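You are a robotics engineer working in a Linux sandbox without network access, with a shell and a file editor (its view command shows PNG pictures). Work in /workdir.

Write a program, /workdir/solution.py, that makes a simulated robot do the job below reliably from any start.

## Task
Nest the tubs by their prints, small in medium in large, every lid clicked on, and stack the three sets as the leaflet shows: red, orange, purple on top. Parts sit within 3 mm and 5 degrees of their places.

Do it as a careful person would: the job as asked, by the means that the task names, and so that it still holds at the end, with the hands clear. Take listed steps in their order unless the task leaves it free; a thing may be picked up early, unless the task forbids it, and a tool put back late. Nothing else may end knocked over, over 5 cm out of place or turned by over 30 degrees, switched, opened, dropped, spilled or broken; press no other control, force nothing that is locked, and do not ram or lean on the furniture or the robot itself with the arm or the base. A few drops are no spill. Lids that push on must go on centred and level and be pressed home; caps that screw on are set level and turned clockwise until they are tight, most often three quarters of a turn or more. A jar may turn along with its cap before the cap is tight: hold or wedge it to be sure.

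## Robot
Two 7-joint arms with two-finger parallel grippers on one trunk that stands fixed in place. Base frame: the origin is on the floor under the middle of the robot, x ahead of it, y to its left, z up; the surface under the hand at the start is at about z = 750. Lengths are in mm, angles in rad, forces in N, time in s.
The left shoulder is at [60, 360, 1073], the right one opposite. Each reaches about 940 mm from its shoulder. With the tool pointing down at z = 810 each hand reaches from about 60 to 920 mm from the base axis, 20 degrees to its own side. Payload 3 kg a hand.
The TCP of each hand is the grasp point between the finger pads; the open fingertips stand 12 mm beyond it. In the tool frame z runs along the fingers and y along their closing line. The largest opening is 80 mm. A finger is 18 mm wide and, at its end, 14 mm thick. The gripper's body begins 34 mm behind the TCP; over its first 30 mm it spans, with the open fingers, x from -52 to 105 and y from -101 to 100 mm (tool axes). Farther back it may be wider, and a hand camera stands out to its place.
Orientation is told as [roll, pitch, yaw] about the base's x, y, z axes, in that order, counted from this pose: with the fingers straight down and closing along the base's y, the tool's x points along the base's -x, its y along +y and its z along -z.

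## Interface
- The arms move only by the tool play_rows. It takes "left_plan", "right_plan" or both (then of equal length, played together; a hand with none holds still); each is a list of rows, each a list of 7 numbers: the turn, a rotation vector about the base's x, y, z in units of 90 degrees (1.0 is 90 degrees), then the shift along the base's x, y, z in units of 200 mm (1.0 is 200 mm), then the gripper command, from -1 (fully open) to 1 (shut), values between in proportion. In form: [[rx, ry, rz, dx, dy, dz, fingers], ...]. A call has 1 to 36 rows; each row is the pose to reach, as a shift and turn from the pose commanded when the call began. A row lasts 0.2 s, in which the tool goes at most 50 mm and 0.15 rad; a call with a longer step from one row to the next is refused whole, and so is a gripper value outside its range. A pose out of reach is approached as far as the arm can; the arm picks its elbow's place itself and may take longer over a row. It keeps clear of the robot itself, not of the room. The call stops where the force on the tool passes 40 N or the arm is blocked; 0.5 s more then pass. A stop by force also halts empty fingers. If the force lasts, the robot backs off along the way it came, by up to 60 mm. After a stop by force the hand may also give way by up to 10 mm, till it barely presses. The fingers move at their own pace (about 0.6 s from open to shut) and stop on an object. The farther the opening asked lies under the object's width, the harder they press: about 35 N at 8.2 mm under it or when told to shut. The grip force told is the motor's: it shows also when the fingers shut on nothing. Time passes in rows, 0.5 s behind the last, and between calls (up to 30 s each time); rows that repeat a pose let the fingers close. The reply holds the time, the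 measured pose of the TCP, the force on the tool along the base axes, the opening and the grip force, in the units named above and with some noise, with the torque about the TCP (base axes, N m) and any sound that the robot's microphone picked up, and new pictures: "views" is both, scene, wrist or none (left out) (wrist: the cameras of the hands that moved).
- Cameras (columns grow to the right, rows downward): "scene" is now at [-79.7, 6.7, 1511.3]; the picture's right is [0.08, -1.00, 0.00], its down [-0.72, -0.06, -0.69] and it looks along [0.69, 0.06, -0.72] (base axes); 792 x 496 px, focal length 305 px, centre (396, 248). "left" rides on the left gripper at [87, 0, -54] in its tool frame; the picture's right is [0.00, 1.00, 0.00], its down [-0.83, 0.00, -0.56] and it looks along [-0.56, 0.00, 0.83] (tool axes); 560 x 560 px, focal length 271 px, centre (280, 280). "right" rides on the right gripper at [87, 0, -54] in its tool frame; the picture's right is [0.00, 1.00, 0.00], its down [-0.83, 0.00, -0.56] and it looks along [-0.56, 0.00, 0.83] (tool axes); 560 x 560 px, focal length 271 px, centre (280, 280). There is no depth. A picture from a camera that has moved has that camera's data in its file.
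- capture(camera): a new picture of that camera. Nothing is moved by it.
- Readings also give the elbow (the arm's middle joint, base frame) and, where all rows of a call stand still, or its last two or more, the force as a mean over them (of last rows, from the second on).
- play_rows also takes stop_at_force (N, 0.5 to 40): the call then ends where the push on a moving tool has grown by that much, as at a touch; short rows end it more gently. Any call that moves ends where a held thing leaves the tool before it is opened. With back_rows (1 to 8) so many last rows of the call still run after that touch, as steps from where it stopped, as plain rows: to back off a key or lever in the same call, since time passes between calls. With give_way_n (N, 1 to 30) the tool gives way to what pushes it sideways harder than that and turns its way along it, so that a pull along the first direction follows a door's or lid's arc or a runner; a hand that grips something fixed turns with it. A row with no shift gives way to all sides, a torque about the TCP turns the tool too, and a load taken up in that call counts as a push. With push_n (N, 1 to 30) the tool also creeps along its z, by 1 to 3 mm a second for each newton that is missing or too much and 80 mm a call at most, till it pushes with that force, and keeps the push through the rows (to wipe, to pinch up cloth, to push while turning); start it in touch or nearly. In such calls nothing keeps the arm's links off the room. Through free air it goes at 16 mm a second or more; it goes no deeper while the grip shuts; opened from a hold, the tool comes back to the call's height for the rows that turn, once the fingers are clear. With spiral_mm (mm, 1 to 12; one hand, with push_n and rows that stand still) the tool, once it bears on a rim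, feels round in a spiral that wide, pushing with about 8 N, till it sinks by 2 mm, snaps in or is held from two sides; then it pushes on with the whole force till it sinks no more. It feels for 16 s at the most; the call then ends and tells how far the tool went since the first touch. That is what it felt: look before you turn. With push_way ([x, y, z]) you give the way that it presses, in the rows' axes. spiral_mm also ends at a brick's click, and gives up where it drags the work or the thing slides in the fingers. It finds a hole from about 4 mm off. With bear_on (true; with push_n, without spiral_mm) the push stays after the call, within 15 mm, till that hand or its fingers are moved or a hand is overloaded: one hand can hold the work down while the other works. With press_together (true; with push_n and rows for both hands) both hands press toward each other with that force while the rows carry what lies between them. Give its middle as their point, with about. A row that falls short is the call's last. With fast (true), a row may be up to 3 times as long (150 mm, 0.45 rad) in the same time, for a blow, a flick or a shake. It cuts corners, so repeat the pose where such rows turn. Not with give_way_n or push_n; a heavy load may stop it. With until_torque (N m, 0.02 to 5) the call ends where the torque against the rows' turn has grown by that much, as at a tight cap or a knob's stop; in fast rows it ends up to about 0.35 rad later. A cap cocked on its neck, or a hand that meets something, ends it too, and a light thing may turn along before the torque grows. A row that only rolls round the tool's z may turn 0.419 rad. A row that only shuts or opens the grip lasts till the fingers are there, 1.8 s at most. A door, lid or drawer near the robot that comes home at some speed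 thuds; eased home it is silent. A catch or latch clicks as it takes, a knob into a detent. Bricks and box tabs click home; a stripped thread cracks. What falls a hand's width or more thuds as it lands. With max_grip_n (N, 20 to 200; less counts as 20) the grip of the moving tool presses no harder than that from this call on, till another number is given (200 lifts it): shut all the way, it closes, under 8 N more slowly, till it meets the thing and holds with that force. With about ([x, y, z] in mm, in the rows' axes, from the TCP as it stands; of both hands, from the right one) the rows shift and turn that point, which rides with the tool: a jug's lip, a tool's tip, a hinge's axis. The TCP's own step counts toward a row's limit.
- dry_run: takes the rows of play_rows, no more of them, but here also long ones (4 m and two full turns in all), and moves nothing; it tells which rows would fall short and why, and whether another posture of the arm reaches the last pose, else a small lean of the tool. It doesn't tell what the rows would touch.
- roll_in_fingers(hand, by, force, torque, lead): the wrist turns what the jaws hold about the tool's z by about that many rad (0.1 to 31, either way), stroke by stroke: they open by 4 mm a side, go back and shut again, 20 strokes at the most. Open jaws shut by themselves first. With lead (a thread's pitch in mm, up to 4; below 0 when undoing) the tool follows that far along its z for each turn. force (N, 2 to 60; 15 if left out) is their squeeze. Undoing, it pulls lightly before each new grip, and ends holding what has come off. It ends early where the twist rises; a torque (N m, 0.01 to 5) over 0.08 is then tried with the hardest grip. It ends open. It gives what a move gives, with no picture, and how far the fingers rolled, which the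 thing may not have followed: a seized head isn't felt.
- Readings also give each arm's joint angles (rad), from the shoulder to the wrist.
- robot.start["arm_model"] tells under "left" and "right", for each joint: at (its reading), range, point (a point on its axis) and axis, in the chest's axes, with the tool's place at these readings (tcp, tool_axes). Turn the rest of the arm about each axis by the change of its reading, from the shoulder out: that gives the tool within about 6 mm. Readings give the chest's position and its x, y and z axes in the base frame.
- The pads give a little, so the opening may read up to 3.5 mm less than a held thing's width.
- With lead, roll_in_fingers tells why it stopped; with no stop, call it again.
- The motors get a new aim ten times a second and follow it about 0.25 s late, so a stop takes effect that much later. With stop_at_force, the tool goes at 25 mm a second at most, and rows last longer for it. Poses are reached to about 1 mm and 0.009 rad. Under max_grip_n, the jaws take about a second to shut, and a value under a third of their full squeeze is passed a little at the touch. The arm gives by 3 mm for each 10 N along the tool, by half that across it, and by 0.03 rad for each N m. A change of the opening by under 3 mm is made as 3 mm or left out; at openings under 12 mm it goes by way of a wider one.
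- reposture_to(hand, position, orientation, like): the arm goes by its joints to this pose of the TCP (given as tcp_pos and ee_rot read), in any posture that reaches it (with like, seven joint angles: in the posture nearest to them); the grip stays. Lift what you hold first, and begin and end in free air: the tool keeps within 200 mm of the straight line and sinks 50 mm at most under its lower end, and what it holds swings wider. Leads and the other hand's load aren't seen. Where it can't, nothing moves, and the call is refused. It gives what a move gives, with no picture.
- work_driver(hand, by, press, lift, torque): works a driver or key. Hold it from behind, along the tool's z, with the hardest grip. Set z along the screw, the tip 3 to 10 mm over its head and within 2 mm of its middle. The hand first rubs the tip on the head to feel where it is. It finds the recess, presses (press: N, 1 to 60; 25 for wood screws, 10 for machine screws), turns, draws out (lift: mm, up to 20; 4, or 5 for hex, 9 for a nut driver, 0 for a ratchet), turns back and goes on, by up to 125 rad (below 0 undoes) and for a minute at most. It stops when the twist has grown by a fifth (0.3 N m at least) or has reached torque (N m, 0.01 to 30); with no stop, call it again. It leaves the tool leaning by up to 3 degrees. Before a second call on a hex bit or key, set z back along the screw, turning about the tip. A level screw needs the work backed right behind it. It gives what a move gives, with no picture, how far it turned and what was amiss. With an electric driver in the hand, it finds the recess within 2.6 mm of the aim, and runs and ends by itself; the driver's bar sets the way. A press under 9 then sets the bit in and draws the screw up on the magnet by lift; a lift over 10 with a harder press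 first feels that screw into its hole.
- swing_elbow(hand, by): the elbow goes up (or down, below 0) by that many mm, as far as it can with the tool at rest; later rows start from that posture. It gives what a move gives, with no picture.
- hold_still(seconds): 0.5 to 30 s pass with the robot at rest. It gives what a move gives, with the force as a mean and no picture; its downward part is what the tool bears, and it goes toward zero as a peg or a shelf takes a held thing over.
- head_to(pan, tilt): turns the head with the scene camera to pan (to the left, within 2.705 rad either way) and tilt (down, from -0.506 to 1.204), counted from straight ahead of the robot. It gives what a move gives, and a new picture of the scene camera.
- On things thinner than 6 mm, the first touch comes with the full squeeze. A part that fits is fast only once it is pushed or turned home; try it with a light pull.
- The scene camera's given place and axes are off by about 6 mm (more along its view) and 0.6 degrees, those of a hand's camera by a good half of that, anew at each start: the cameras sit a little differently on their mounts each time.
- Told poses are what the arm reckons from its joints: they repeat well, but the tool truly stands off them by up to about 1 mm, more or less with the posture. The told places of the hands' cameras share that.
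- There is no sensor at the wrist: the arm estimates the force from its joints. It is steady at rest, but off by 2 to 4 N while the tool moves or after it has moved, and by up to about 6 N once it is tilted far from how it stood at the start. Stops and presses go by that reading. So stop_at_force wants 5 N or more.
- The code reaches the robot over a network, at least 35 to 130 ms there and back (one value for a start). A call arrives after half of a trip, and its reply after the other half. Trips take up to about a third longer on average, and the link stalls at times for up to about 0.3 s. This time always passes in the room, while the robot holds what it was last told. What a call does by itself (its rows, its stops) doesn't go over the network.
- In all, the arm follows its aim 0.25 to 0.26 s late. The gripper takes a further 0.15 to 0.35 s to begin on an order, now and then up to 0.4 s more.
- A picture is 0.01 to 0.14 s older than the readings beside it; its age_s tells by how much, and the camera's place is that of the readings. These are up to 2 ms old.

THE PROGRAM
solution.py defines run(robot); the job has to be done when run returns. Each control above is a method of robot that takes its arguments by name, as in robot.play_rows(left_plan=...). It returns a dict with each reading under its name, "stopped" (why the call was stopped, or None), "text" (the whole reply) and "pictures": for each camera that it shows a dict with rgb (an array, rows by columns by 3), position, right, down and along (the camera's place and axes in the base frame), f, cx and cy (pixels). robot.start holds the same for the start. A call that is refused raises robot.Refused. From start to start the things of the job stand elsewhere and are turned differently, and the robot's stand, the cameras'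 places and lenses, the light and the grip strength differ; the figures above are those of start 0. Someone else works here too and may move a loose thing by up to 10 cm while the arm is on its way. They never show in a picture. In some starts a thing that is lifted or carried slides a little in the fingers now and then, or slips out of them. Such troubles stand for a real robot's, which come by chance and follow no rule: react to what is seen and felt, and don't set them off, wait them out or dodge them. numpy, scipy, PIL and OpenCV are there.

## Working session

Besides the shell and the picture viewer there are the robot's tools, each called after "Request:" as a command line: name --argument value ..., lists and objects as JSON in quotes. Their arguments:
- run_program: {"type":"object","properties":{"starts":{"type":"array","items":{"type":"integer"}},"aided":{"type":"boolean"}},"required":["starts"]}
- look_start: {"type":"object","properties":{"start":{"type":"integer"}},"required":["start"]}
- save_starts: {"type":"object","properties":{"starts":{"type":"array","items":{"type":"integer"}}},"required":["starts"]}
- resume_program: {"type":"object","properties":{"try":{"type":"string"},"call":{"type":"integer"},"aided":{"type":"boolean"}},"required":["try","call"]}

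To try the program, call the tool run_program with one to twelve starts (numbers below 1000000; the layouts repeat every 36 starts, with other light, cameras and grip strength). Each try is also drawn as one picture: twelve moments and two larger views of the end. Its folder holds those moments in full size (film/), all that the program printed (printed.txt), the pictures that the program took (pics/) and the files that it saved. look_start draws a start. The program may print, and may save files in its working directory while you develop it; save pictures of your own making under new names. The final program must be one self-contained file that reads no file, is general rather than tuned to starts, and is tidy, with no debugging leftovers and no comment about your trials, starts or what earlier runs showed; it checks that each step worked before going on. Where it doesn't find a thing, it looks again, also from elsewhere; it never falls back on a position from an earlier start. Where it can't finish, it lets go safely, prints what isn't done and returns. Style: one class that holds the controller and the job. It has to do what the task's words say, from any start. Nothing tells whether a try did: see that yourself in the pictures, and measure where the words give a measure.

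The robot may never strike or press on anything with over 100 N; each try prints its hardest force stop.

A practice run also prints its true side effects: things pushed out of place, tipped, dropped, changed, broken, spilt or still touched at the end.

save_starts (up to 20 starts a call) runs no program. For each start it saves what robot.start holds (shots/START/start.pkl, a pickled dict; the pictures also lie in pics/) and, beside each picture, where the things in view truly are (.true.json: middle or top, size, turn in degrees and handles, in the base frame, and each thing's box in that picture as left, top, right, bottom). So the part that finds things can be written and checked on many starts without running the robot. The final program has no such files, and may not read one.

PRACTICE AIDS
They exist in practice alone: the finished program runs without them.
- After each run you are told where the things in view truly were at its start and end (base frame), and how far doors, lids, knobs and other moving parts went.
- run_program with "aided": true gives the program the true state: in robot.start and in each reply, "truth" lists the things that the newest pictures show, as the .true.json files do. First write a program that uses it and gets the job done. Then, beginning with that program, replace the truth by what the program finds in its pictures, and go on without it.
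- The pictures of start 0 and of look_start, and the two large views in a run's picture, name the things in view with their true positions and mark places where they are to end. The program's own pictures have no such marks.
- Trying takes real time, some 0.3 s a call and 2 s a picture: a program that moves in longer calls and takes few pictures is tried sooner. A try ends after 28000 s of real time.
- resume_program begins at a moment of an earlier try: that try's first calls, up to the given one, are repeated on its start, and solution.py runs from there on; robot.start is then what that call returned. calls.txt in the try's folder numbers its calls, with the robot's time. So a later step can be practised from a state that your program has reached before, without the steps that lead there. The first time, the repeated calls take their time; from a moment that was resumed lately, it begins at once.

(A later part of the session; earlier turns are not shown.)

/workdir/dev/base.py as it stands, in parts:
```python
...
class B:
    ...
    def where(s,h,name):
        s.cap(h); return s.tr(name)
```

View /workdir/pics/a.png

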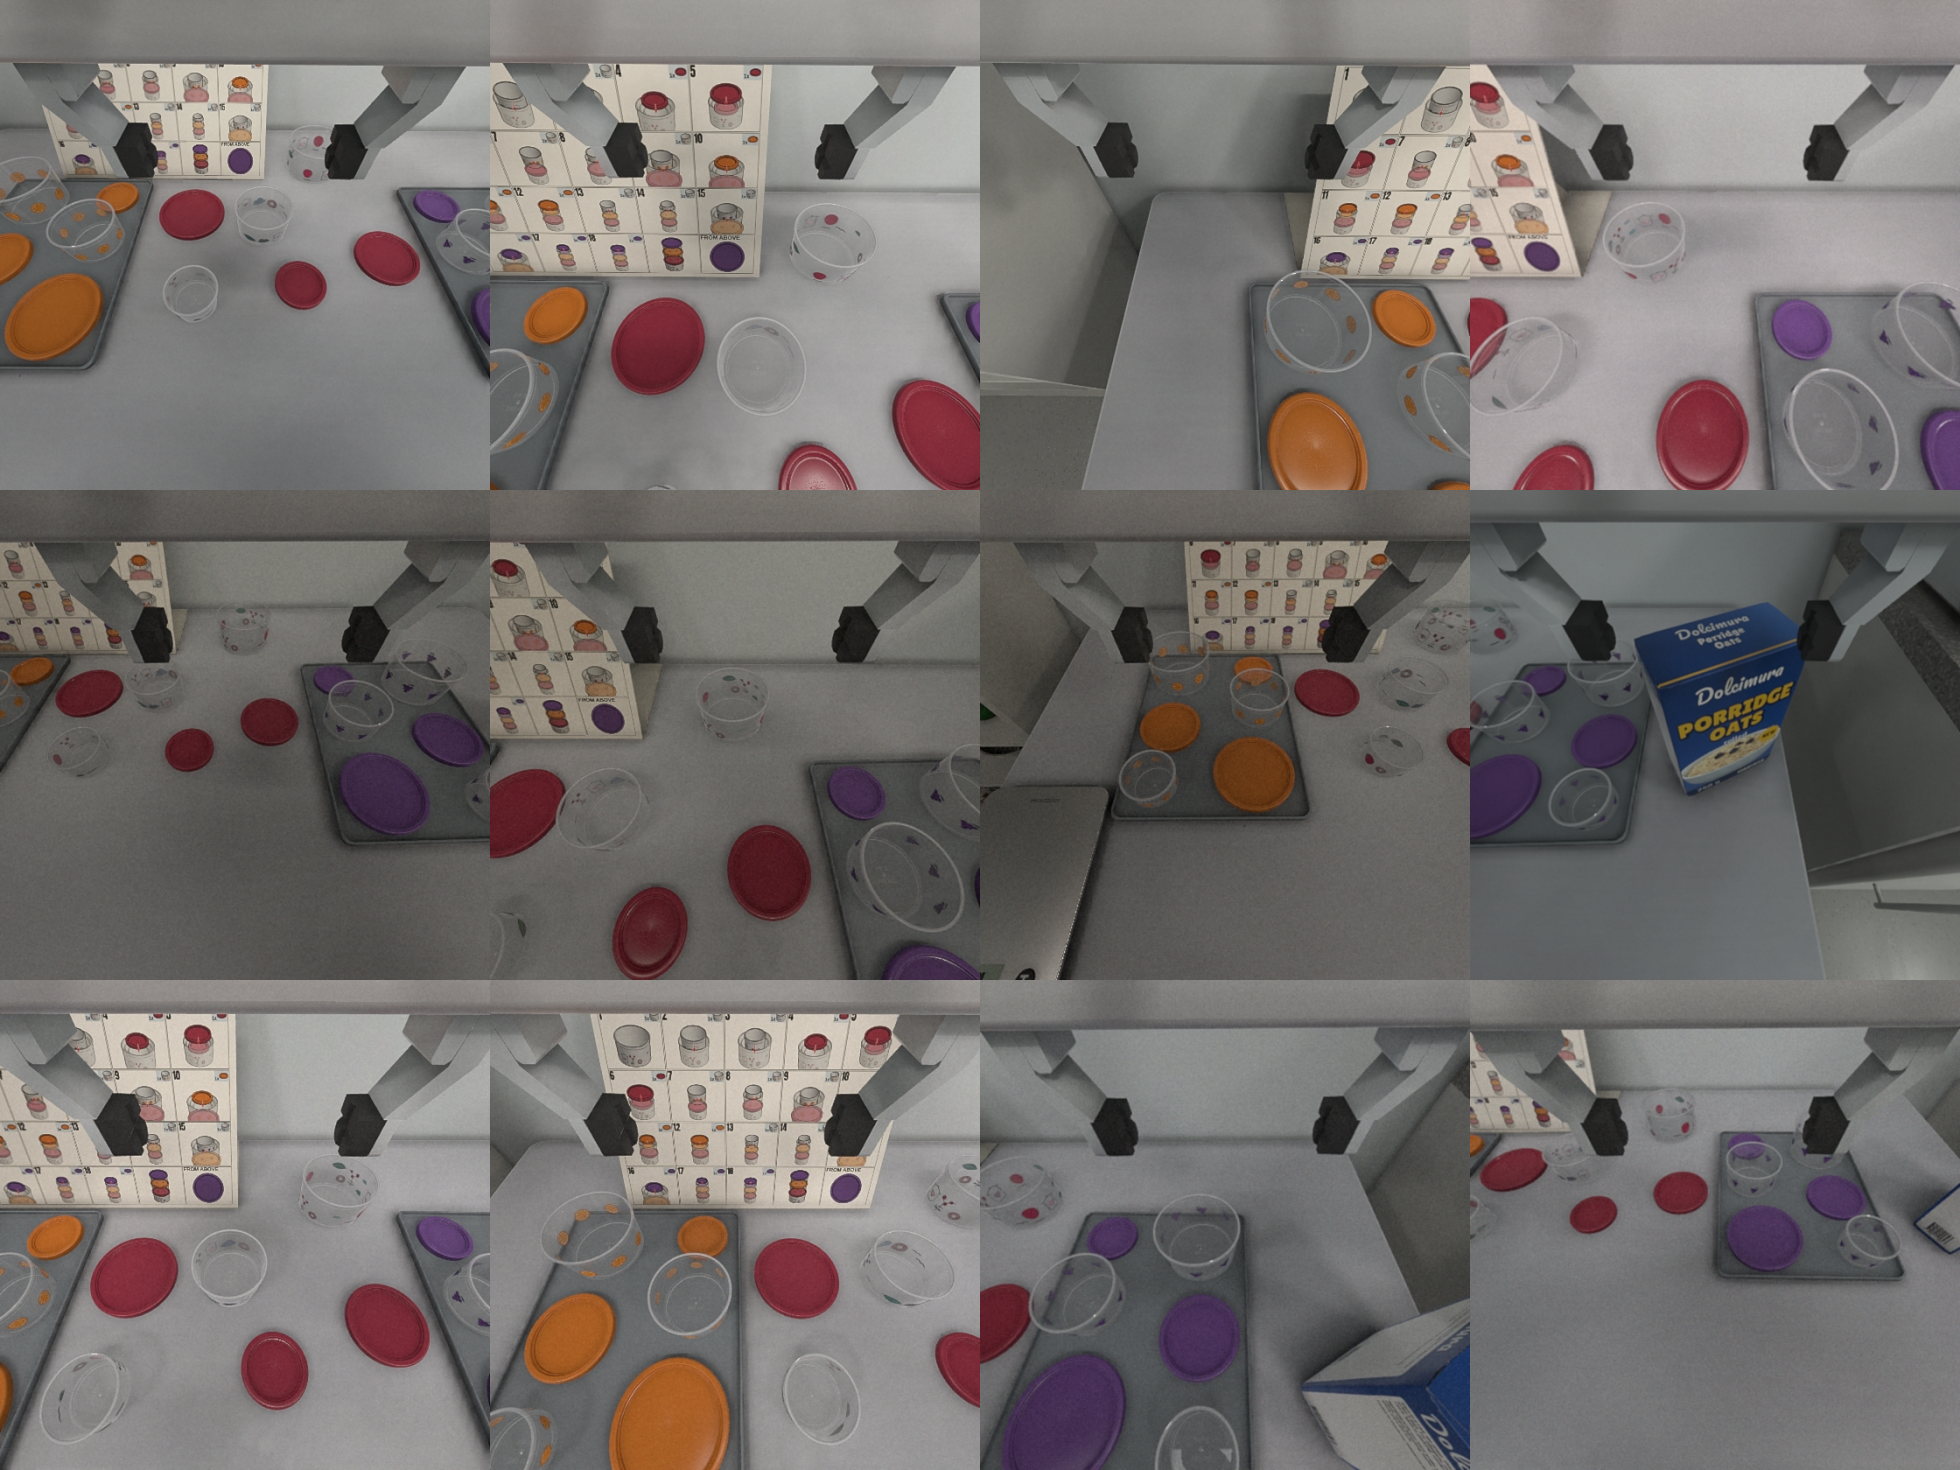

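View /workdir/pics/b.png

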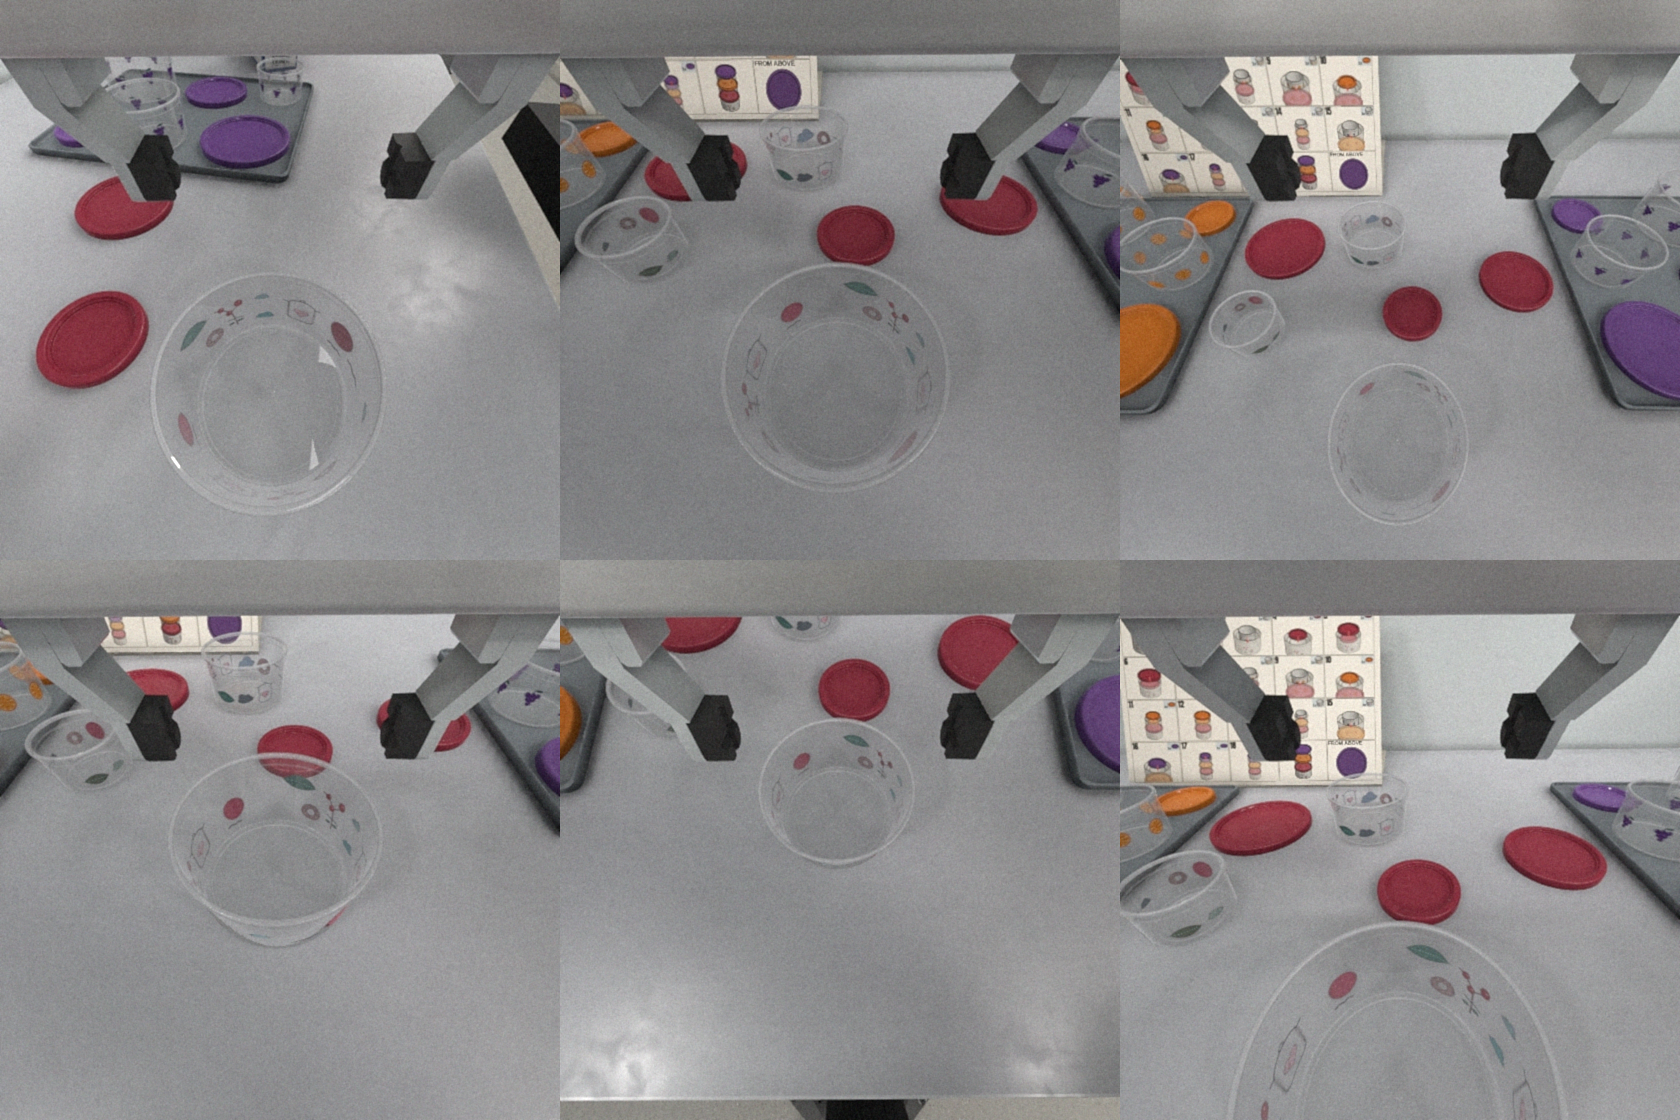

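```bash
cd /workdir; cat > dev/vision.py <<'E'
"""Nest three sets of tubs, click their lids on and stack the sets."""
import itertools
from types import SimpleNamespace

import cv2
import numpy as np
from scipy import ndimage, signal
from scipy.spatial.transform import Rotation

SIZES = ("large", "medium", "small")
COLOURS = ("red", "orange", "purple")
HUES = {"red": (-25, 8), "orange": (14, 45), "purple": (-105, -55)}   # degrees

TABLE = 750.0
TRAY = 5.0                  # a tray's floor above the table
TUB_HEIGHT = {"large": 68.0, "medium": 56.0, "small": 44.0}
TUB_RADIUS = {"large": 57.5, "medium": 48.0, "small": 36.5}
LID_RADIUS = {"large": 60.5, "medium": 51.0, "small": 39.5}
LID_HEIGHT = 9.5
LIP = 1.5                   # half the thickness of a tub's rolled rim

ANGLES = np.linspace(0, 2 * np.pi, 72, endpoint=False)
UP = np.array([0.0, 0.0, 1.0])


def unit(v):
    return v / np.linalg.norm(v, axis=-1, keepdims=True)


def spokes(angles=ANGLES):
    return np.stack([np.cos(angles), np.sin(angles), np.zeros_like(angles)], -1)


def make_view(picture, mount, tcp, turn, opening):
    """A hand camera's picture, with its pose corrected by `mount` and the hand masked out."""
    told = np.array([picture["right"], picture["down"], picture["along"]], float)
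    rgb = cv2.GaussianBlur(np.asarray(picture["rgb"], np.float32), (0, 0), 0.6)
    rgb *= 100.0 / np.median(rgb.reshape(-1, 3), axis=0).clip(1)
    view = SimpleNamespace(
        rgb=rgb, grey=np.log(rgb.mean(2) + 10), told=told, f=picture["f"],
        middle=np.array([picture["cx"], picture["cy"]]) - 0.5,
        axes=Rotation.from_rotvec(mount[:3]).as_matrix() @ told,
        position=np.array(picture["position"]) + told.T @ mount[3:],
        free=np.ones(rgb.shape[:2], np.float32))
    for side in (-1, 1):
        finger = [(x, side * (opening / 2 + y), z) for x in (-13, 13)
                  for y, z in ((-5, -16), (18, -16), (-5, 10), (44, 36), (5, 36))]
        hide(view, tcp + turn.apply(finger))
    body = [(x, y, z) for x in (-30, 36) for y in (-110, 110) for z in (30, 50)]
    hide(view, tcp + turn.apply(body))
    return view


def project(view, points):
    local = (points - view.position) @ view.axes.T
    return view.middle + view.f * local[..., :2] / np.maximum(local[..., 2:], 1.0)


def outline(view, points):
    """Mask of the pixels that the convex hull of the points covers."""
    mask = np.zeros(view.grey.shape, np.uint8)
    pixels = project(view, points.reshape(-1, 3)).clip(-5000, 5000).round().astype(np.int32)
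    cv2.fillConvexPoly(mask, cv2.convexHull(pixels), 1)
    return mask > 0


def hide(view, points):
    view.free[outline(view, points)] = 0


def sample(view, image, points):
    pixels = project(view, points).astype(np.float32)
    shape = pixels.shape[:-1]
    pixels = pixels.reshape(shape[0], -1, 2)
    values = cv2.remap(image, pixels[..., 0], pixels[..., 1], cv2.INTER_LINEAR,
                       borderMode=cv2.BORDER_CONSTANT, borderValue=0)
    return values.reshape(shape + image.shape[2:])


def hue_and_saturation(view):
    hsv = cv2.cvtColor(cv2.GaussianBlur(view.rgb, (0, 0), 0.8), cv2.COLOR_RGB2HSV)
    return (hsv[..., 0] + 180) % 360 - 180, hsv[..., 1]


def colour_mask(view, colour, saturation=0.3):
    hue, strength = hue_and_saturation(view)
    low, high = HUES[colour]
    return (hue > low) & (hue < high) & (strength > saturation)


def tint(view, colour):
    """How strongly each pixel leans to a lid's colour, whatever its brightness."""
    weights = {"red": (1, -1, 0), "orange": (1, 0, -1), "purple": (0.4, -1, 0.6)}[colour]
    return (view.rgb @ np.array(weights, np.float32)) / (view.rgb.max(2) + 10)


def edge_points(view, part, foot, angles):
    """Points on a tub's rim or a lid's outline, and the way across that line as seen."""
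    out = spokes(angles)
    if part.kind == "tub":
        points = foot + out * (TUB_RADIUS[part.size] - LIP) + UP * (TUB_HEIGHT[part.size] - LIP)
    else:
        points = foot + out * LID_RADIUS[part.size]
        facing = ((view.position - points) * out).sum(-1, keepdims=True) > 0
        points = points + UP * np.where(facing, 0.5, LID_HEIGHT - 1.5)
    across = unit(np.cross(points - view.position, np.cross(UP, out)))
    return points, across * np.sign((across * out).sum(-1, keepdims=True))


def edge_response(view, part, foot, offsets):
    """Evidence for the part's edge at each angle and at each offset across it."""
    step = offsets[1] - offsets[0]
    fine = ANGLES[:, None] + np.linspace(-0.4, 0.4, 5) * ANGLES[1]
    points, across = edge_points(view, part, foot, fine)
    strips = points[:, :, None] + across[:, :, None] * offsets[:, None]
    seen = sample(view, view.free, strips).min(1) > 0.99
    seen = ndimage.minimum_filter1d(seen, int(6 / step) | 1, axis=1)
    if part.kind == "tub":
        profile = ndimage.gaussian_filter1d(sample(view, view.grey, strips).mean(1), 0.6 / step, axis=1)
        gap = int(round(2.5 / step))
        inner = profile - np.roll(profile, gap, 1)
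        outer = profile - np.roll(profile, -gap, 1)
        response = np.minimum((inner + outer) / 2, 2 * np.minimum(inner, outer)) / 0.03
    else:
        profile = sample(view, tint(view, part.colour), strips).mean(1)
        response = -ndimage.gaussian_filter1d(profile, 0.6 / step, axis=1, order=1) / step / 0.04
    return response * seen, seen, across[:, 2]


def fit_part(view, part, foot, reach=6.0, depth=4.0):
    """Fit an upright part near `foot`, the middle of its underside. Returns the fitted foot
    and the share of the visible edge that supports it."""
    foot, step = np.array(foot, float), 0.25
    offsets = np.arange(-(1.5 * reach + 0.5 * depth + 6), 1.5 * reach + 0.5 * depth + 6, step)
    response, seen, across = edge_response(view, part, foot, offsets)
    ray = foot + UP * part_height(part) - view.position
    lateral = np.arange(-reach, reach + 0.1, 1.0)
    shifts = np.array([np.array([x, y, 0]) + ray / ray[2] * z for x in lateral for y in lateral
                       for z in np.linspace(-depth, depth, 2 * int(depth / 2) + 1)])
    columns = np.round((shifts @ across.T - offsets[0]) / step).astype(int).clip(0, len(offsets) - 1)
    rows = np.arange(len(ANGLES))
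    foot += shifts[np.argmax(np.tanh(response / 2).clip(0)[rows, columns].sum(1))]

    offsets = np.arange(-7, 7.01, step)
    support = 0.0
    for window in (2.5, 1.5, 1.5):
        response, seen, across = edge_response(view, part, foot, offsets)
        visible = seen[:, len(offsets) // 2]
        best = np.argmax(np.where(np.abs(offsets) <= window, response, -9), 1)
        before, peak, after = (response[rows, best + k] for k in (-1, 0, 1))
        found = visible & (peak > 0.6) & (peak >= before) & (peak >= after)
        if found.sum() < 15:
            return SimpleNamespace(foot=foot, support=0.0)
        miss = offsets[best] + step * 0.5 * (after - before) / np.maximum(2 * peak - before - after, 1e-6)
        shift = np.zeros(3)
        for _ in range(8):
            error = miss - across @ shift
            weight = found * np.minimum(peak, 2) / (1 + (error / 0.35) ** 2)
            normal = across.T @ (across * weight[:, None]) + 0.02 * np.eye(3)
            shift = np.linalg.solve(normal, across.T @ (weight * miss))
        foot += shift
        support = (found & (np.abs(error) < 0.7)).sum() / max(visible.sum(), 0.6 * len(ANGLES))
    return SimpleNamespace(foot=foot, support=support, rms=np.sqrt((weight*error**2).sum()/weight.sum()), err=np.where(found,error,np.nan))


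def part_height(part):
    return TUB_HEIGHT[part.size] if part.kind == "tub" else LID_HEIGHT
E
cat > t1.py <<'E'
import pickle,sys,time
exec(open('dev/vision.py').read())
np.set_printoptions(precision=2,suppress=True,linewidth=200)
def mk(v,mount=np.zeros(6),w=80): return make_view(v['pic'],mount,np.array(v['pos']),Rotation.from_euler('xyz',v['rot']),w)
P=lambda k,s,c:SimpleNamespace(kind=k,size=s,colour=c)
def calib(views,feet,scale=True):
    A=[];b=[]
    for v,f in zip(views,feet):
        c=f+UP*66.5; l=v.told@(c-v.position)
        K=np.array([[0,-l[2],l[1]],[l[2],0,-l[0]],[-l[1],l[0],0]])
        a=np.hstack([v.told.T@K,v.told.T,-np.eye(3),(c-v.position)[:,None]*scale])
        r=unit(c-v.position); W=np.eye(3)-0.75*np.outer(r,r)
        A.append(W@a);b.append(-W@f)
    A=np.vstack(A);b=np.hstack(b); x=np.linalg.lstsq(A,b,rcond=None)[0]
    return x,(A@x-b).reshape(-1,3)
if __name__=='__main__':
  for s in (22,19,30):
    D=pickle.load(open(f'runs/010_start{s}/data.pkl','rb'))
    for h in('right','left'):
        V=[v for v in D['views'] if v['tag']=='calib' and v['hand']==h]
        t=[t for t in V[2]['truth'] if t['name']=='large printed tub'][0]; f0=np.array([*t['centre'][:2],750.])
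        views=[mk(v) for v in V]; t0=time.time()
        F=[fit_part(v,P('tub','large','red'),f0,10,12) for v in views]
        print(s,h,f0,time.time()-t0)
        x,r=calib(views,[f.foot for f in F])
        for f,e in zip(F,r): print('   ',f.foot-f0,round(f.support,2),round(f.rms,2),e)
        print('  rot',np.degrees(x[:3]),'t',x[3:6],'X',x[6:9]-f0,'scale',x[9])
E
python3 t1.py
```

```text
22 right [401.  73. 750.] 0.25798916816711426
    [-0.01 -3.27 -4.57] 1.0 0.12 [-0.01 -0.04  0.  ]
    [ 1.76 -2.72 -3.85] 1.0 0.1 [-0.14  0.17 -0.05]
    [ 3.07 -1.48 -4.42] 1.0 0.11 [ 0.12 -0.21  0.03]
    [ 3.72 -1.2  -2.96] 0.99 0.11 [ 0.04 -0.06 -0.08]
    [ 2.07 -1.68 -4.74] 0.69 0.16 [-0.09 -0.06 -0.05]
    [-0.25 -1.98 -4.32] 0.9 0.12 [0.12 0.07 0.04]
    [ 5.7  -0.64 -3.45] 0.9 0.08 [ 0.11  0.12 -0.03]
    [ 2.79  0.64 -3.27] 0.9 0.11 [-0.12  0.04  0.1 ]
    [ 1.47  1.83 -4.26] 0.85 0.13 [-0.03 -0.06  0.04]
  rot [-0.14 -0.31  0.37] t [ 0.3   1.83 -8.08] X [ 0.05 -0.17  0.82] scale 0.016458086261317013
22 left [401.  73. 750.] 0.2514221668243408
    [ 3.57 -6.22 -5.56] 1.0 0.08 [ 0.08 -0.11  0.03]
    [ 6.33 -2.05 -4.5 ] 1.0 0.1 [0.13 0.08 0.05]
    [ 5.18  2.06 -5.26] 1.0 0.09 [-0.31 -0.13 -0.02]
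    [ 6.16  2.93 -3.48] 1.0 0.07 [ 0.1  -0.03 -0.03]
    [ 4.9   1.83 -6.01] 0.84 0.14 [ 0.05  0.02 -0.03]
    [ 1.76  1.59 -6.96] 0.91 0.11 [-0.02  0.03 -0.13]
    [ 8.11  2.53 -2.8 ] 0.95 0.06 [-0.05  0.04  0.03]
    [ 2.07  5.4  -4.5 ] 0.93 0.1 [-0.13 -0.12 -0.01]
    [-2.03  5.86 -5.29] 0.85 0.13 [0.17 0.19 0.14]
  rot [-0.02 -0.02  0.51] t [ -2.6   -0.87 -10.73] X [-0.64 -0.31  0.24] scale 0.018078353635395915
19 right [409.  52. 750.] 0.26502084732055664
    [-0.22  2.56  1.06] 1.0 0.1 [ 0.14 -0.09  0.04]
    [-2.13  2.    1.8 ] 0.99 0.12 [-0.11  0.1  -0.04]
    [-3.78  0.23  1.02] 1.0 0.07 [-0.16  0.07 -0.04]
    [-2.3   0.39  2.74] 1.0 0.07 [ 0.01 -0.04 -0.02]
    [-4.62  0.17  1.08] 0.76 0.17 [-0.06 -0.13 -0.01]
    [-4.52  0.66  3.4 ] 0.96 0.1 [0.06 0.02 0.02]
    [-2.38 -0.17 -0.34] 0.95 0.04 [ 0.06 -0.06 -0.01]
    [-3.18 -1.6   2.03] 1.0 0.07 [0.01 0.05 0.05]
    [-1.71 -3.38  0.97] 1.0 0.09 [0.03 0.08 0.01]
  rot [-0.44  0.31 -0.12] t [-0.09  4.27 -0.09] X [-0.4  -0.53  0.95] scale 0.016731682747744493
19 left [409.  52. 750.] 0.26551151275634766
    [1.72 0.43 0.07] 0.96 0.12 [ 0.   -0.14  0.08]
    [1.06 2.09 0.62] 0.97 0.1 [ 0.07  0.12 -0.05]
    [-0.88  2.55  0.17] 1.0 0.06 [-0.17 -0.01  0.03]
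    [-0.06  2.37  1.75] 1.0 0.05 [ 0.01 -0.06 -0.08]
    [-1.62  3.   -0.38] 0.92 0.15 [-0.1   0.07 -0.03]
    [-2.21  3.32  0.76] 0.93 0.11 [ 0.06 -0.05  0.04]
    [ 0.48  2.12 -0.06] 1.0 0.02 [ 0.06  0.01 -0.01]
    [-2.3   2.02  0.89] 1.0 0.06 [-0.11 -0.02  0.01]
    [-2.89  0.65 -0.01] 0.97 0.08 [0.14 0.07 0.05]
  rot [-0.04  0.29 -0.38] t [-2.06  0.85 -2.53] X [-0.53  0.13 -0.07] scale 0.01839325272796921
30 right [510.  52. 750.] 0.2530198097229004
    [-0.84 -1.53 -2.11] 0.68 0.13 [ 0.18 -0.02 -0.01]
    [-0.53 -1.18 -1.11] 0.93 0.11 [-0.23  0.11 -0.01]
    [ 0.48 -0.67 -2.19] 1.0 0.11 [-0.16 -0.16 -0.08]
    [ 0.74 -0.92  0.2 ] 1.0 0.1 [0.19 0.12 0.07]
    [ 0.3  -0.22 -2.8 ] 0.9 0.2 [ 0.13 -0.01 -0.03]
    [-1.37 -0.01 -2.64] 0.89 0.16 [ 0.04  0.02 -0.13]
    [ 1.9  -0.77 -0.97] 1.0 0.09 [-0.   -0.02  0.03]
    [ 0.6  -0.   -1.03] 1.0 0.12 [ 0.06 -0.26  0.03]
    [-0.24  1.38 -1.63] 0.89 0.13 [-0.14  0.19  0.14]
  rot [ 0.23  0.   -0.36] t [ 0.24 -0.2  -4.41] X [-0.69 -0.01 -0.53] scale 0.016327344221124345
30 left [510.  52. 750.] 0.255507230758667
    [1.2  5.07 5.71] 1.0 0.1 [0.03 0.06 0.07]
    [-2.25  4.88  6.67] 1.0 0.09 [0.03 0.02 0.1 ]
    [-4.61  1.93  5.41] 1.0 0.07 [-0.02 -0.15  0.  ]
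    [-4.45  2.46  7.69] 1.0 0.07 [ 0.07  0.05 -0.  ]
    [-5.01  2.18  4.65] 0.89 0.15 [0.17 0.1  0.02]
    [-4.34  2.15  6.71] 0.93 0.11 [-0.14 -0.04 -0.16]
    [-5.18  2.01  3.59] 0.95 0.07 [-0.13 -0.01 -0.09]
    [-4.89 -1.39  6.33] 1.0 0.08 [ 0.14 -0.02  0.03]
    [-2.82 -4.16  5.51] 0.9 0.12 [-0.09  0.02  0.04]
  rot [0.21 0.18 0.05] t [-1.61  1.2   4.36] X [0.16 0.1  0.1 ] scale 0.019008340020782475
```

```bash
cd /workdir; python3 - <<'E'
s=open('dev/vision.py').read()
s=s.replace('''LIP = 1.5                   # half the thickness of a tub's rolled rim''','''LIP = np.array([0.5, 1.5])  # the middle of a tub's rolled rim, inward and downward from its top edge''')
s=s.replace("(TUB_RADIUS[part.size] - LIP) + UP * (TUB_HEIGHT[part.size] - LIP)","(TUB_RADIUS[part.size] - LIP[0]) + UP * (TUB_HEIGHT[part.size] - LIP[1])")
open('dev/vision.py','w').write(s)
s=open('t1.py').read()
s=s.replace("def calib(views,feet,scale=True)","def calib(views,feet,scale=False)")
open('t1.py','w').write(s)
E
cat > t2.py <<'E'
from t1 import *
def pn(n):
    w=n.split(); return P(w[-1],w[0],'orange' if 'orange' in n else 'purple' if 'purple' in n or 'grape' in n else 'red')
def mounts(D):
    M={}
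    for h in('right','left'):
        V=[v for v in D['views'] if v['tag']=='calib' and v['hand']==h]
        t=[t for t in V[2]['truth'] if t['name']=='large printed tub'][0]; f0=np.array([*t['centre'][:2],750.])
        views=[mk(v) for v in V]
        F=[fit_part(v,P('tub','large','red'),f0,10,12) for v in views]
        x,r=calib(views,[f.foot for f in F]); M[h]=np.r_[x[:3],x[3:6]]
    return M
if __name__=='__main__':
  for s in (22,19,30):
    D=pickle.load(open(f'runs/010_start{s}/data.pkl','rb')); M=mounts(D)
    for sg in (1,):
      for h in ('left',):
        V=[v for v in D['views'] if v['tag']=='calib' and v['hand']==h]
        t=[t for t in V[2]['truth'] if t['name']=='large printed tub'][0]; f0=np.array([*t['centre'][:2],750.])
        print(np.array([fit_part(mk(v,M[h]),P('tub','large','red'),f0).foot-f0 for v in V]).T)
    for v in D['views']:
        if v['tag'] in('survey','calib','far'): continue
        t=[t for t in v['truth'] if t['name']==v['tag']][0]; f0=np.array([*t['centre'][:2],t['foot_top_z'][0]])
        f=fit_part(mk(v,M[v['hand']]),pn(v['tag']),f0+[3,-3,2]); print(s,v['tag'],f.foot-f0,round(f.support,2),round(f.rms,2))
E
python3 t2.py
```

```text
[[-0.67 -0.57 -1.01 -0.53 -0.41 -0.5  -0.61 -0.73 -0.37]
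 [-0.44 -0.3  -0.59 -0.4  -0.38 -0.28 -0.47 -0.57 -0.19]
 [ 0.35  0.43  0.48  0.19  0.04 -0.17  0.25  0.42  0.57]]
22 small lid [ 1.06 -0.41 -2.39] 1.0 0.13
22 large lid [-0.62 -0.36 -0.57] 1.0 0.07
22 large orange lid [-0.62 -0.42  1.2 ] 1.0 0.07
22 small printed tub [ 0.41 -0.31 -0.87] 0.99 0.12
22 medium printed tub [-0.67 -0.6  -0.15] 1.0 0.07
22 medium orange print tub [ 0.05 -0.41 -0.45] 1.0 0.06
22 small orange print tub [ 0.52 -0.56 -1.19] 1.0 0.07
[[-0.55 -0.45 -0.8  -0.51 -0.7  -0.48 -0.5  -0.66 -0.38]
 [ 0.02  0.25  0.1   0.06  0.19  0.02  0.21  0.08  0.17]
 [ 0.24 -0.09  0.33 -0.15  0.07  0.09  0.    0.19  0.17]]
19 small lid [ 0.51  0.02 -2.73] 1.0 0.12
19 large lid [-0.32 -0.8  -0.71] 1.0 0.08
19 large orange lid [-0.77 -0.32  1.38] 1.0 0.06
19 small printed tub [-0.43  0.24 -0.93] 1.0 0.1
19 medium printed tub [-0.76 -0.32 -0.77] 1.0 0.07
19 medium orange print tub [-0.42  0.09 -0.44] 1.0 0.06
19 small orange print tub [ 0.01 -0.45 -0.98] 1.0 0.08
[[ 0.1   0.12  0.19  0.26  0.43  0.08  0.18  0.35  0.12]
 [ 0.13  0.09 -0.13  0.11  0.11 -0.    0.01  0.05  0.13]
 [ 0.72  0.86  0.48  0.54  0.3   0.13  0.11  0.57  0.63]]
30 small lid [ 1.67  0.2  -2.08] 1.0 0.11
30 large lid [-0.35  0.54 -0.38] 1.0 0.06
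30 large orange lid [-0.2  -0.22  1.11] 1.0 0.06
30 small printed tub [ 0.03 -0.36 -0.87] 1.0 0.09
30 medium printed tub [-0.34 -0.22  0.26] 1.0 0.1
30 medium orange print tub [ 0.48  0.18 -0.18] 1.0 0.06
30 small orange print tub [ 0.72 -0.12 -0.79] 1.0 0.08
```

```bash
cd /workdir; python3 - <<'E'
s=open('dev/vision.py').read()
s=s.replace('''"medium": 48.0, "small": 36.5}''','''"medium": 47.9, "small": 36.3}''').replace('''"medium": 51.0, "small": 39.5}''','''"medium": 50.8, "small": 39.1}''')
s+='''

def part_radius(part):
    return (TUB_RADIUS if part.kind == "tub" else LID_RADIUS)[part.size]


def hull_points(part, foot, margin=0.0):
    ring = spokes(ANGLES[::3]) * (part_radius(part) + margin)
    taper = 0.88 if part.kind == "tub" else 1.0
    return np.concatenate([foot + ring * taper - UP * margin, foot + ring + UP * (part_height(part) + margin)])


def at_level(view, part, foot, level):
    """Slide a fitted foot along its line of sight to a known height."""
    ray = foot + UP * (part_height(part) - 1.5) - view.position
    return foot + ray / ray[2] * (level - foot[2])


def ground_grid(view, z):
    """A 1 mm grid on the plane z, round the spot that the camera looks down at."""
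    drop = view.position[2] - z
    ahead = view.axes[2] * [1, 1, 0]
    middle = view.position + ahead * 0.8 * drop
    span = np.arange(-int(drop), int(drop) + 1.0)
    x, y = np.meshgrid(middle[0] + span, middle[1] + span, indexing="ij")
    return np.stack([x, y, np.full_like(x, z)], -1)


def spot_lids(view):
    grid = ground_grid(view, TABLE + TRAY + 2)
    for colour in COLOURS:
        mask = ndimage.binary_fill_holes(sample(view, colour_mask(view, colour) * view.free, grid) > 0.5)
        inside = cv2.distanceTransform(np.pad(mask, 1).astype(np.uint8), cv2.DIST_L2, 5)[1:-1, 1:-1]
        while inside.max() > 30:
            peak = np.unravel_index(np.argmax(inside), inside.shape)
            size = min(SIZES, key=lambda s: abs(LID_RADIUS[s] - inside[peak]))
            cv2.circle(inside, (int(peak[1]), int(peak[0])), int(inside[peak] + 20), 0, -1)
            yield SimpleNamespace(kind="lid", size=size, colour=colour), grid[peak]


def spot_tubs(view):
    plain = view.free * (cv2.dilate((hue_and_saturation(view)[1] > 0.3).astype(np.uint8), np.ones((7, 7))) == 0)
    for size in SIZES:
        grid = ground_grid(view, TABLE + TRAY / 2 + TUB_HEIGHT[size] - LIP[1])
        flat = cv2.GaussianBlur(sample(view, view.grey, grid), (0, 0), 1.3)
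        valid = cv2.erode((sample(view, plain, grid) > 0.99).astype(np.float32), np.ones((7, 7)))
        xx, yy, xy = (cv2.Sobel(flat, cv2.CV_32F, *order) / 4 for order in ((0, 2), (2, 0), (1, 1)))
        ridges = -(xx - yy + 2j * xy)
        ridges *= valid / (np.abs(ridges) + 0.01)
        radius = TUB_RADIUS[size] - LIP[0]
        span = np.arange(-int(radius) - 4, int(radius) + 5)
        around = span[:, None] + 1j * span[None, :]
        ring = np.exp(-0.5 * (np.abs(around) - radius) ** 2)
        score = signal.fftconvolve(ridges, ring * np.exp(-2j * np.angle(around)), "same").real / ring.sum()
        score = score.astype(np.float32)
        for _ in range(5):
            peak = np.unravel_index(np.argmax(score), score.shape)
            if score[peak] < 0.07:
                break
            sc=score[peak]
            cv2.circle(score, (int(peak[1]), int(peak[0])), 25, 0, -1)
            yield SimpleNamespace(kind="tub", size=size, colour=None, sc=sc), grid[peak]


def print_votes(view, tub, others):
    """Count the coloured pixels of a tub's print, for each set."""
    region = outline(view, hull_points(tub, tub.foot)) & (view.free > 0)
    for other in others:
        region &= ~outline(view, hull_points(other, other.foot, 4.0))
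    hue, saturation = hue_and_saturation(view)
    region &= saturation > 0.17
    orange, purple = ((region & (hue > HUES[c][0]) & (hue < HUES[c][1])).sum() for c in COLOURS[1:])
    return np.array([region.sum() - orange - purple, orange, purple], float)


def sight_parts(view):
    """All parts that stand upright on the table or a tray in this view."""
    found = []
    for part, place in itertools.chain(spot_lids(view), spot_tubs(view)):
        fit = fit_part(view, part, [place[0], place[1], TABLE + TRAY / 2], reach=5, depth=8)
        if fit.support > 0.6 and abs(fit.foot[2] - TABLE - TRAY / 2) < 16:
            part.foot = at_level(view, part, fit.foot, TABLE + TRAY / 2)
            part.support = fit.support; part.z=fit.foot[2]
            if all(gap(part, other) > -8 for other in found):
                found.append(part)
    for part in found:
        if part.kind == "tub":
            part.votes = print_votes(view, part, [other for other in found if other is not part])
    return found


def gap(a, b):
    """Free space between two parts, seen from above."""
    return np.linalg.norm(a.foot[:2] - b.foot[:2]) - part_radius(a) - part_radius(b)
'''
open('dev/vision.py','w').write(s)
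E
cat > t3.py <<'E'
from t2 import *
for s in (22,13,19,30):
    D=pickle.load(open(f'runs/010_start{s}/data.pkl','rb')); T={t['name']:t for t in D['truth']}
    for v in D['views']:
        for t in v['truth']: T.setdefault(t['name'],t)
    R={n:[] for n in T}; t0=time.time()
    for i,v in enumerate(D['views'][:10]):
        for p in sight_parts(mk(v)):
            n=min(T,key=lambda n:np.linalg.norm(p.foot[:2]-T[n]['centre'][:2])); d=np.linalg.norm(p.foot[:2]-T[n]['centre'][:2]); q=pn(n)
            txt=f"v{i} d{d:.0f} z{p.z-T[n]['foot_top_z'][0]:.0f} s{p.support:.2f}"+(f" c{p.sc:.2f} {p.votes.astype(int)}" if p.kind=='tub' else '')
            if d>14 or q.size!=p.size or q.kind!=p.kind: print('  FALSE',p.kind,p.size,p.colour,p.foot,n,txt)
            else: R[n].append(txt)
    print(s,time.time()-t0)
    for n in R: print('  ',n,' | '.join(R[n]) if 'tub' in n else len(R[n]))
E
python3 t3.py
```

```text
  FALSE lid medium purple [ 578.93 -449.8   752.5 ] small grape print tub v6 d109 z-6 s0.96
  FALSE lid small purple [ 722.06 -298.53  752.5 ] medium grape print tub v7 d107 z-8 s1.00
  FALSE lid small purple [ 720.34 -294.57  752.5 ] medium grape print tub v8 d105 z-9 s0.99
  FALSE lid medium purple [ 577.5  -446.94  752.5 ] small grape print tub v9 d108 z-8 s1.00
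22 6.218075513839722
   large printed tub v1 d8 z-9 s0.76 c0.17 [235   0   0] | v8 d5 z-7 s1.00 c0.14 [134   0   0]
   medium printed tub v0 d5 z-10 s0.78 c0.19 [5 0 0] | v1 d6 z-9 s1.00 c0.15 [0 0 0] | v8 d8 z-8 s1.00 c0.19 [895   0   0] | v9 d9 z-8 s0.91 c0.15 [344   0   0]
   small printed tub v0 d2 z-10 s1.00 c0.20 [0 0 0] | v5 d10 z-11 s0.85 c0.17 [75  0  0]
   large orange print tub v2 d6 z-7 s1.00 c0.38 [  0 782   0] | v3 d7 z-9 s0.96 c0.21 [  0 574   0] | v4 d4 z-11 s0.84 c0.24 [  0 635   1] | v5 d2 z-9 s0.79 c0.19 [  0 525   0]
   medium orange print tub v0 d5 z-8 s1.00 c0.28 [  0 867   0] | v1 d8 z-8 s0.67 c0.25 [  0 637   0] | v2 d7 z-9 s1.00 c0.36 [0 0 0] | v3 d10 z-10 s0.72 c0.24 [  0 641   0] | v4 d8 z-13 s0.88 c0.21 [225 801   0] | v5 d3 z-10 s1.00 c0.28 [  0 955   0]
   small orange print tub v4 d6 z-10 s1.00 c0.35 [  0 157   0] | v5 d6 z-9 s1.00 c0.45 [  0 445   0]
   large grape print tub v7 d3 z-7 s1.00 c0.45 [0 0 8] | v8 d4 z-6 s0.83 c0.25 [  1   0 247]
   medium grape print tub v6 d4 z-7 s1.00 c0.41 [  0   0 364] | v7 d6 z-9 s1.00 c0.34 [ 48   0 119] | v8 d4 z-8 s0.98 c0.42 [ 1  0 70] | v9 d1 z-7 s1.00 c0.45 [  0   0 322]
   small grape print tub v6 d3 z-7 s1.00 c0.58 [0 0 0] | v9 d3 z-6 s0.86 c0.29 [ 0  0 89]
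   large lid 3
   medium lid 3
   small lid 2
   large orange lid 3
   medium orange lid 2
   small orange lid 3
   large purple lid 2
  FALSE lid small purple [ 757.94 -103.33  752.5 ] medium grape print tub v1 d109 z-6 s1.00
  FALSE lid medium purple [ 616.29 -248.94  752.5 ] small grape print tub v6 d111 z-3 s0.94
  FALSE lid medium purple [ 614.82 -248.4   752.5 ] small grape print tub v7 d109 z-2 s1.00
  FALSE lid medium purple [ 613.55 -249.81  752.5 ] small grape print tub v8 d108 z0 s1.00
  FALSE lid small purple [753.29 -93.5  752.5 ] medium grape print tub v8 d105 z-1 s1.00
  FALSE lid medium purple [ 615.4  -251.13  752.5 ] small grape print tub v9 d110 z-2 s1.00
13 6.154456853866577
   large printed tub v1 d6 z-4 s0.85 c0.26 [55  0  0] | v8 d2 z-2 s1.00 c0.17 [294   0   0]
   medium printed tub v0 d9 z-4 s0.67 c0.20 [0 0 0] | v1 d9 z-3 s1.00 c0.28 [66  0  0] | v2 d5 z-4 s0.97 c0.33 [0 0 0]
   small printed tub v0 d11 z-8 s0.74 c0.25 [70  0  0] | v2 d9 z-4 s1.00 c0.24 [0 0 0] | v4 d4 z-5 s0.61 c0.31 [90  0  0] | v5 d7 z-5 s0.97 c0.39 [0 0 0]
   large orange print tub v3 d6 z-3 s1.00 c0.61 [  0 668   0] | v4 d5 z-8 s0.76 c0.20 [  0 616   0]
   medium orange print tub v2 d6 z-3 s1.00 c0.62 [  0 909   0] | v3 d7 z-4 s1.00 c0.54 [  0 220   0] | v4 d7 z-6 s0.97 c0.41 [  0 319   0] | v5 d7 z-7 s0.93 c0.31 [  0 415   0]
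   small orange print tub v4 d7 z-5 s1.00 c0.47 [  0 286   0]
   large grape print tub v7 d6 z-1 s1.00 c0.57 [  0   0 133] | v8 d4 z-0 s1.00 c0.67 [ 0  0 45]
   medium grape print tub v0 d9 z-4 s1.00 c0.44 [  0   0 270] | v1 d9 z-5 s1.00 c0.64 [  1   0 156] | v8 d5 z-0 s1.00 c0.66 [ 0  0 18] | v9 d5 z-2 s1.00 c0.53 [  0   0 466]
   small grape print tub v6 d6 z-2 s1.00 c0.62 [ 0  0 80] | v9 d4 z-1 s1.00 c0.64 [0 0 0]
   large lid 3
   medium lid 5
   small lid 4
   large orange lid 2
   medium orange lid 2
   small orange lid 3
   large purple lid 2
  FALSE lid medium purple [ 550.13 -569.49  752.5 ] small grape print tub v6 d107 z-2 s1.00
  FALSE lid small purple [ 690.81 -416.44  752.5 ] medium grape print tub v7 d101 z-0 s1.00
  FALSE lid small purple [ 691.13 -416.26  752.5 ] medium grape print tub v8 d101 z-3 s1.00
  FALSE lid small purple [ 692.68 -417.45  752.5 ] medium grape print tub v9 d103 z-1 s0.86
19 5.665255069732666
   large printed tub v7 d5 z-1 s0.82 c0.39 [293   0   0] | v8 d4 z-1 s0.86 c0.42 [81  0  0]
   medium printed tub v0 d6 z-3 s0.72 c0.28 [23  0  0] | v1 d4 z-3 s0.74 c0.38 [0 0 0] | v8 d4 z-2 s1.00 c0.32 [22  0  0] | v9 d5 z-1 s0.88 c0.31 [0 0 0]
   small printed tub v0 d5 z-4 s1.00 c0.44 [0 0 0] | v9 d4 z-2 s0.99 c0.43 [88  0  0]
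   large orange print tub v2 d3 z-3 s1.00 c0.71 [  0 406   0] | v3 d3 z-3 s0.99 c0.46 [   1 1673    0] | v5 d4 z-4 s0.88 c0.47 [  0 644   0]
   medium orange print tub v0 d4 z-4 s1.00 c0.52 [  0 850   0] | v1 d2 z-4 s1.00 c0.61 [  0 874   0] | v2 d2 z-3 s1.00 c0.68 [  0 422   0] | v5 d3 z-3 s1.00 c0.40 [  0 889   0]
   small orange print tub v4 d2 z-3 s1.00 c0.59 [  0 327   0] | v5 d2 z-3 s1.00 c0.62 [  0 152   0]
   large grape print tub v6 d1 z-1 s0.96 c0.44 [  0   0 162] | v7 d2 z-2 s1.00 c0.64 [  5   0 231]
   medium grape print tub v6 d2 z-1 s1.00 c0.56 [  2   0 390] | v7 d3 z-3 s0.95 c0.38 [0 0 0] | v9 d1 z-2 s1.00 c0.37 [  2   0 177]
   small grape print tub v6 d2 z-3 s0.92 c0.64 [ 6  0 44]
   large lid 4
   medium lid 2
   small lid 3
   large orange lid 2
   medium orange lid 2
   small orange lid 2
   large purple lid 1
  FALSE tub small None [ 715.88 -209.67  752.5 ] medium grape print tub v1 d41 z-17 s0.79 c0.18 [  0   0 146]
  FALSE lid medium purple [ 683.97 -397.17  752.5 ] small grape print tub v6 d104 z-10 s0.75
  FALSE lid medium purple [ 686.73 -397.84  752.5 ] small grape print tub v7 d107 z-5 s1.00
  FALSE lid small purple [ 829.65 -250.63  752.5 ] medium grape print tub v7 d100 z-11 s0.83
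  FALSE lid medium purple [ 688.36 -397.33  752.5 ] small grape print tub v8 d109 z-4 s1.00
  FALSE lid small purple [ 831.88 -247.87  752.5 ] medium grape print tub v8 d102 z-7 s0.85
  FALSE lid medium purple [ 686.97 -396.09  752.5 ] small grape print tub v9 d107 z-8 s0.86
30 5.944500684738159
   large printed tub v1 d4 z1 s0.78 c0.32 [32  0  0] | v8 d9 z-9 s0.68 c0.19 [210   0   0]
   medium printed tub v1 d5 z1 s1.00 c0.59 [0 0 0] | v2 d6 z1 s0.81 c0.42 [54  0  0] | v8 d10 z-10 s0.97 c0.20 [585   0   0]
   small printed tub v0 d5 z-0 s1.00 c0.47 [68  0  0] | v1 d6 z2 s1.00 c0.52 [0 0 0] | v2 d6 z2 s0.99 c0.53 [0 0 0] | v5 d5 z-1 s1.00 c0.43 [64  0  0]
   large orange print tub v2 d8 z3 s1.00 c0.41 [  0 866   0] | v3 d2 z1 s0.94 c0.50 [  0 566   0]
   medium orange print tub v2 d5 z2 s1.00 c0.49 [  0 241   0] | v3 d3 z0 s0.94 c0.36 [277 637   0] | v5 d3 z0 s1.00 c0.39 [  0 326   0]
   small orange print tub v3 d6 z2 s0.90 c0.36 [0 4 0] | v4 d2 z0 s1.00 c0.42 [  0 230   0] | v5 d7 z1 s1.00 c0.52 [  0 463   0]
   large grape print tub v7 d2 z-7 s0.97 c0.51 [ 2  0 93] | v8 d1 z-4 s0.94 c0.44 [  2   0 218]
   medium grape print tub v6 d6 z-8 s0.60 c0.21 [ 0  0 51] | v7 d3 z-8 s1.00 c0.34 [ 48   0 138] | v8 d0 z-5 s1.00 c0.54 [0 0 6] | v9 d3 z-8 s0.99 c0.44 [  0   0 586]
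   small grape print tub v6 d2 z-7 s1.00 c0.50 [ 0  0 10] | v7 d2 z-5 s0.90 c0.36 [0 0 0] | v9 d1 z-5 s0.93 c0.47 [ 1  0 53]
   large lid 3
   medium lid 3
   small lid 4
   large orange lid 2
   medium orange lid 4
   small orange lid 4
   large purple lid 2
```

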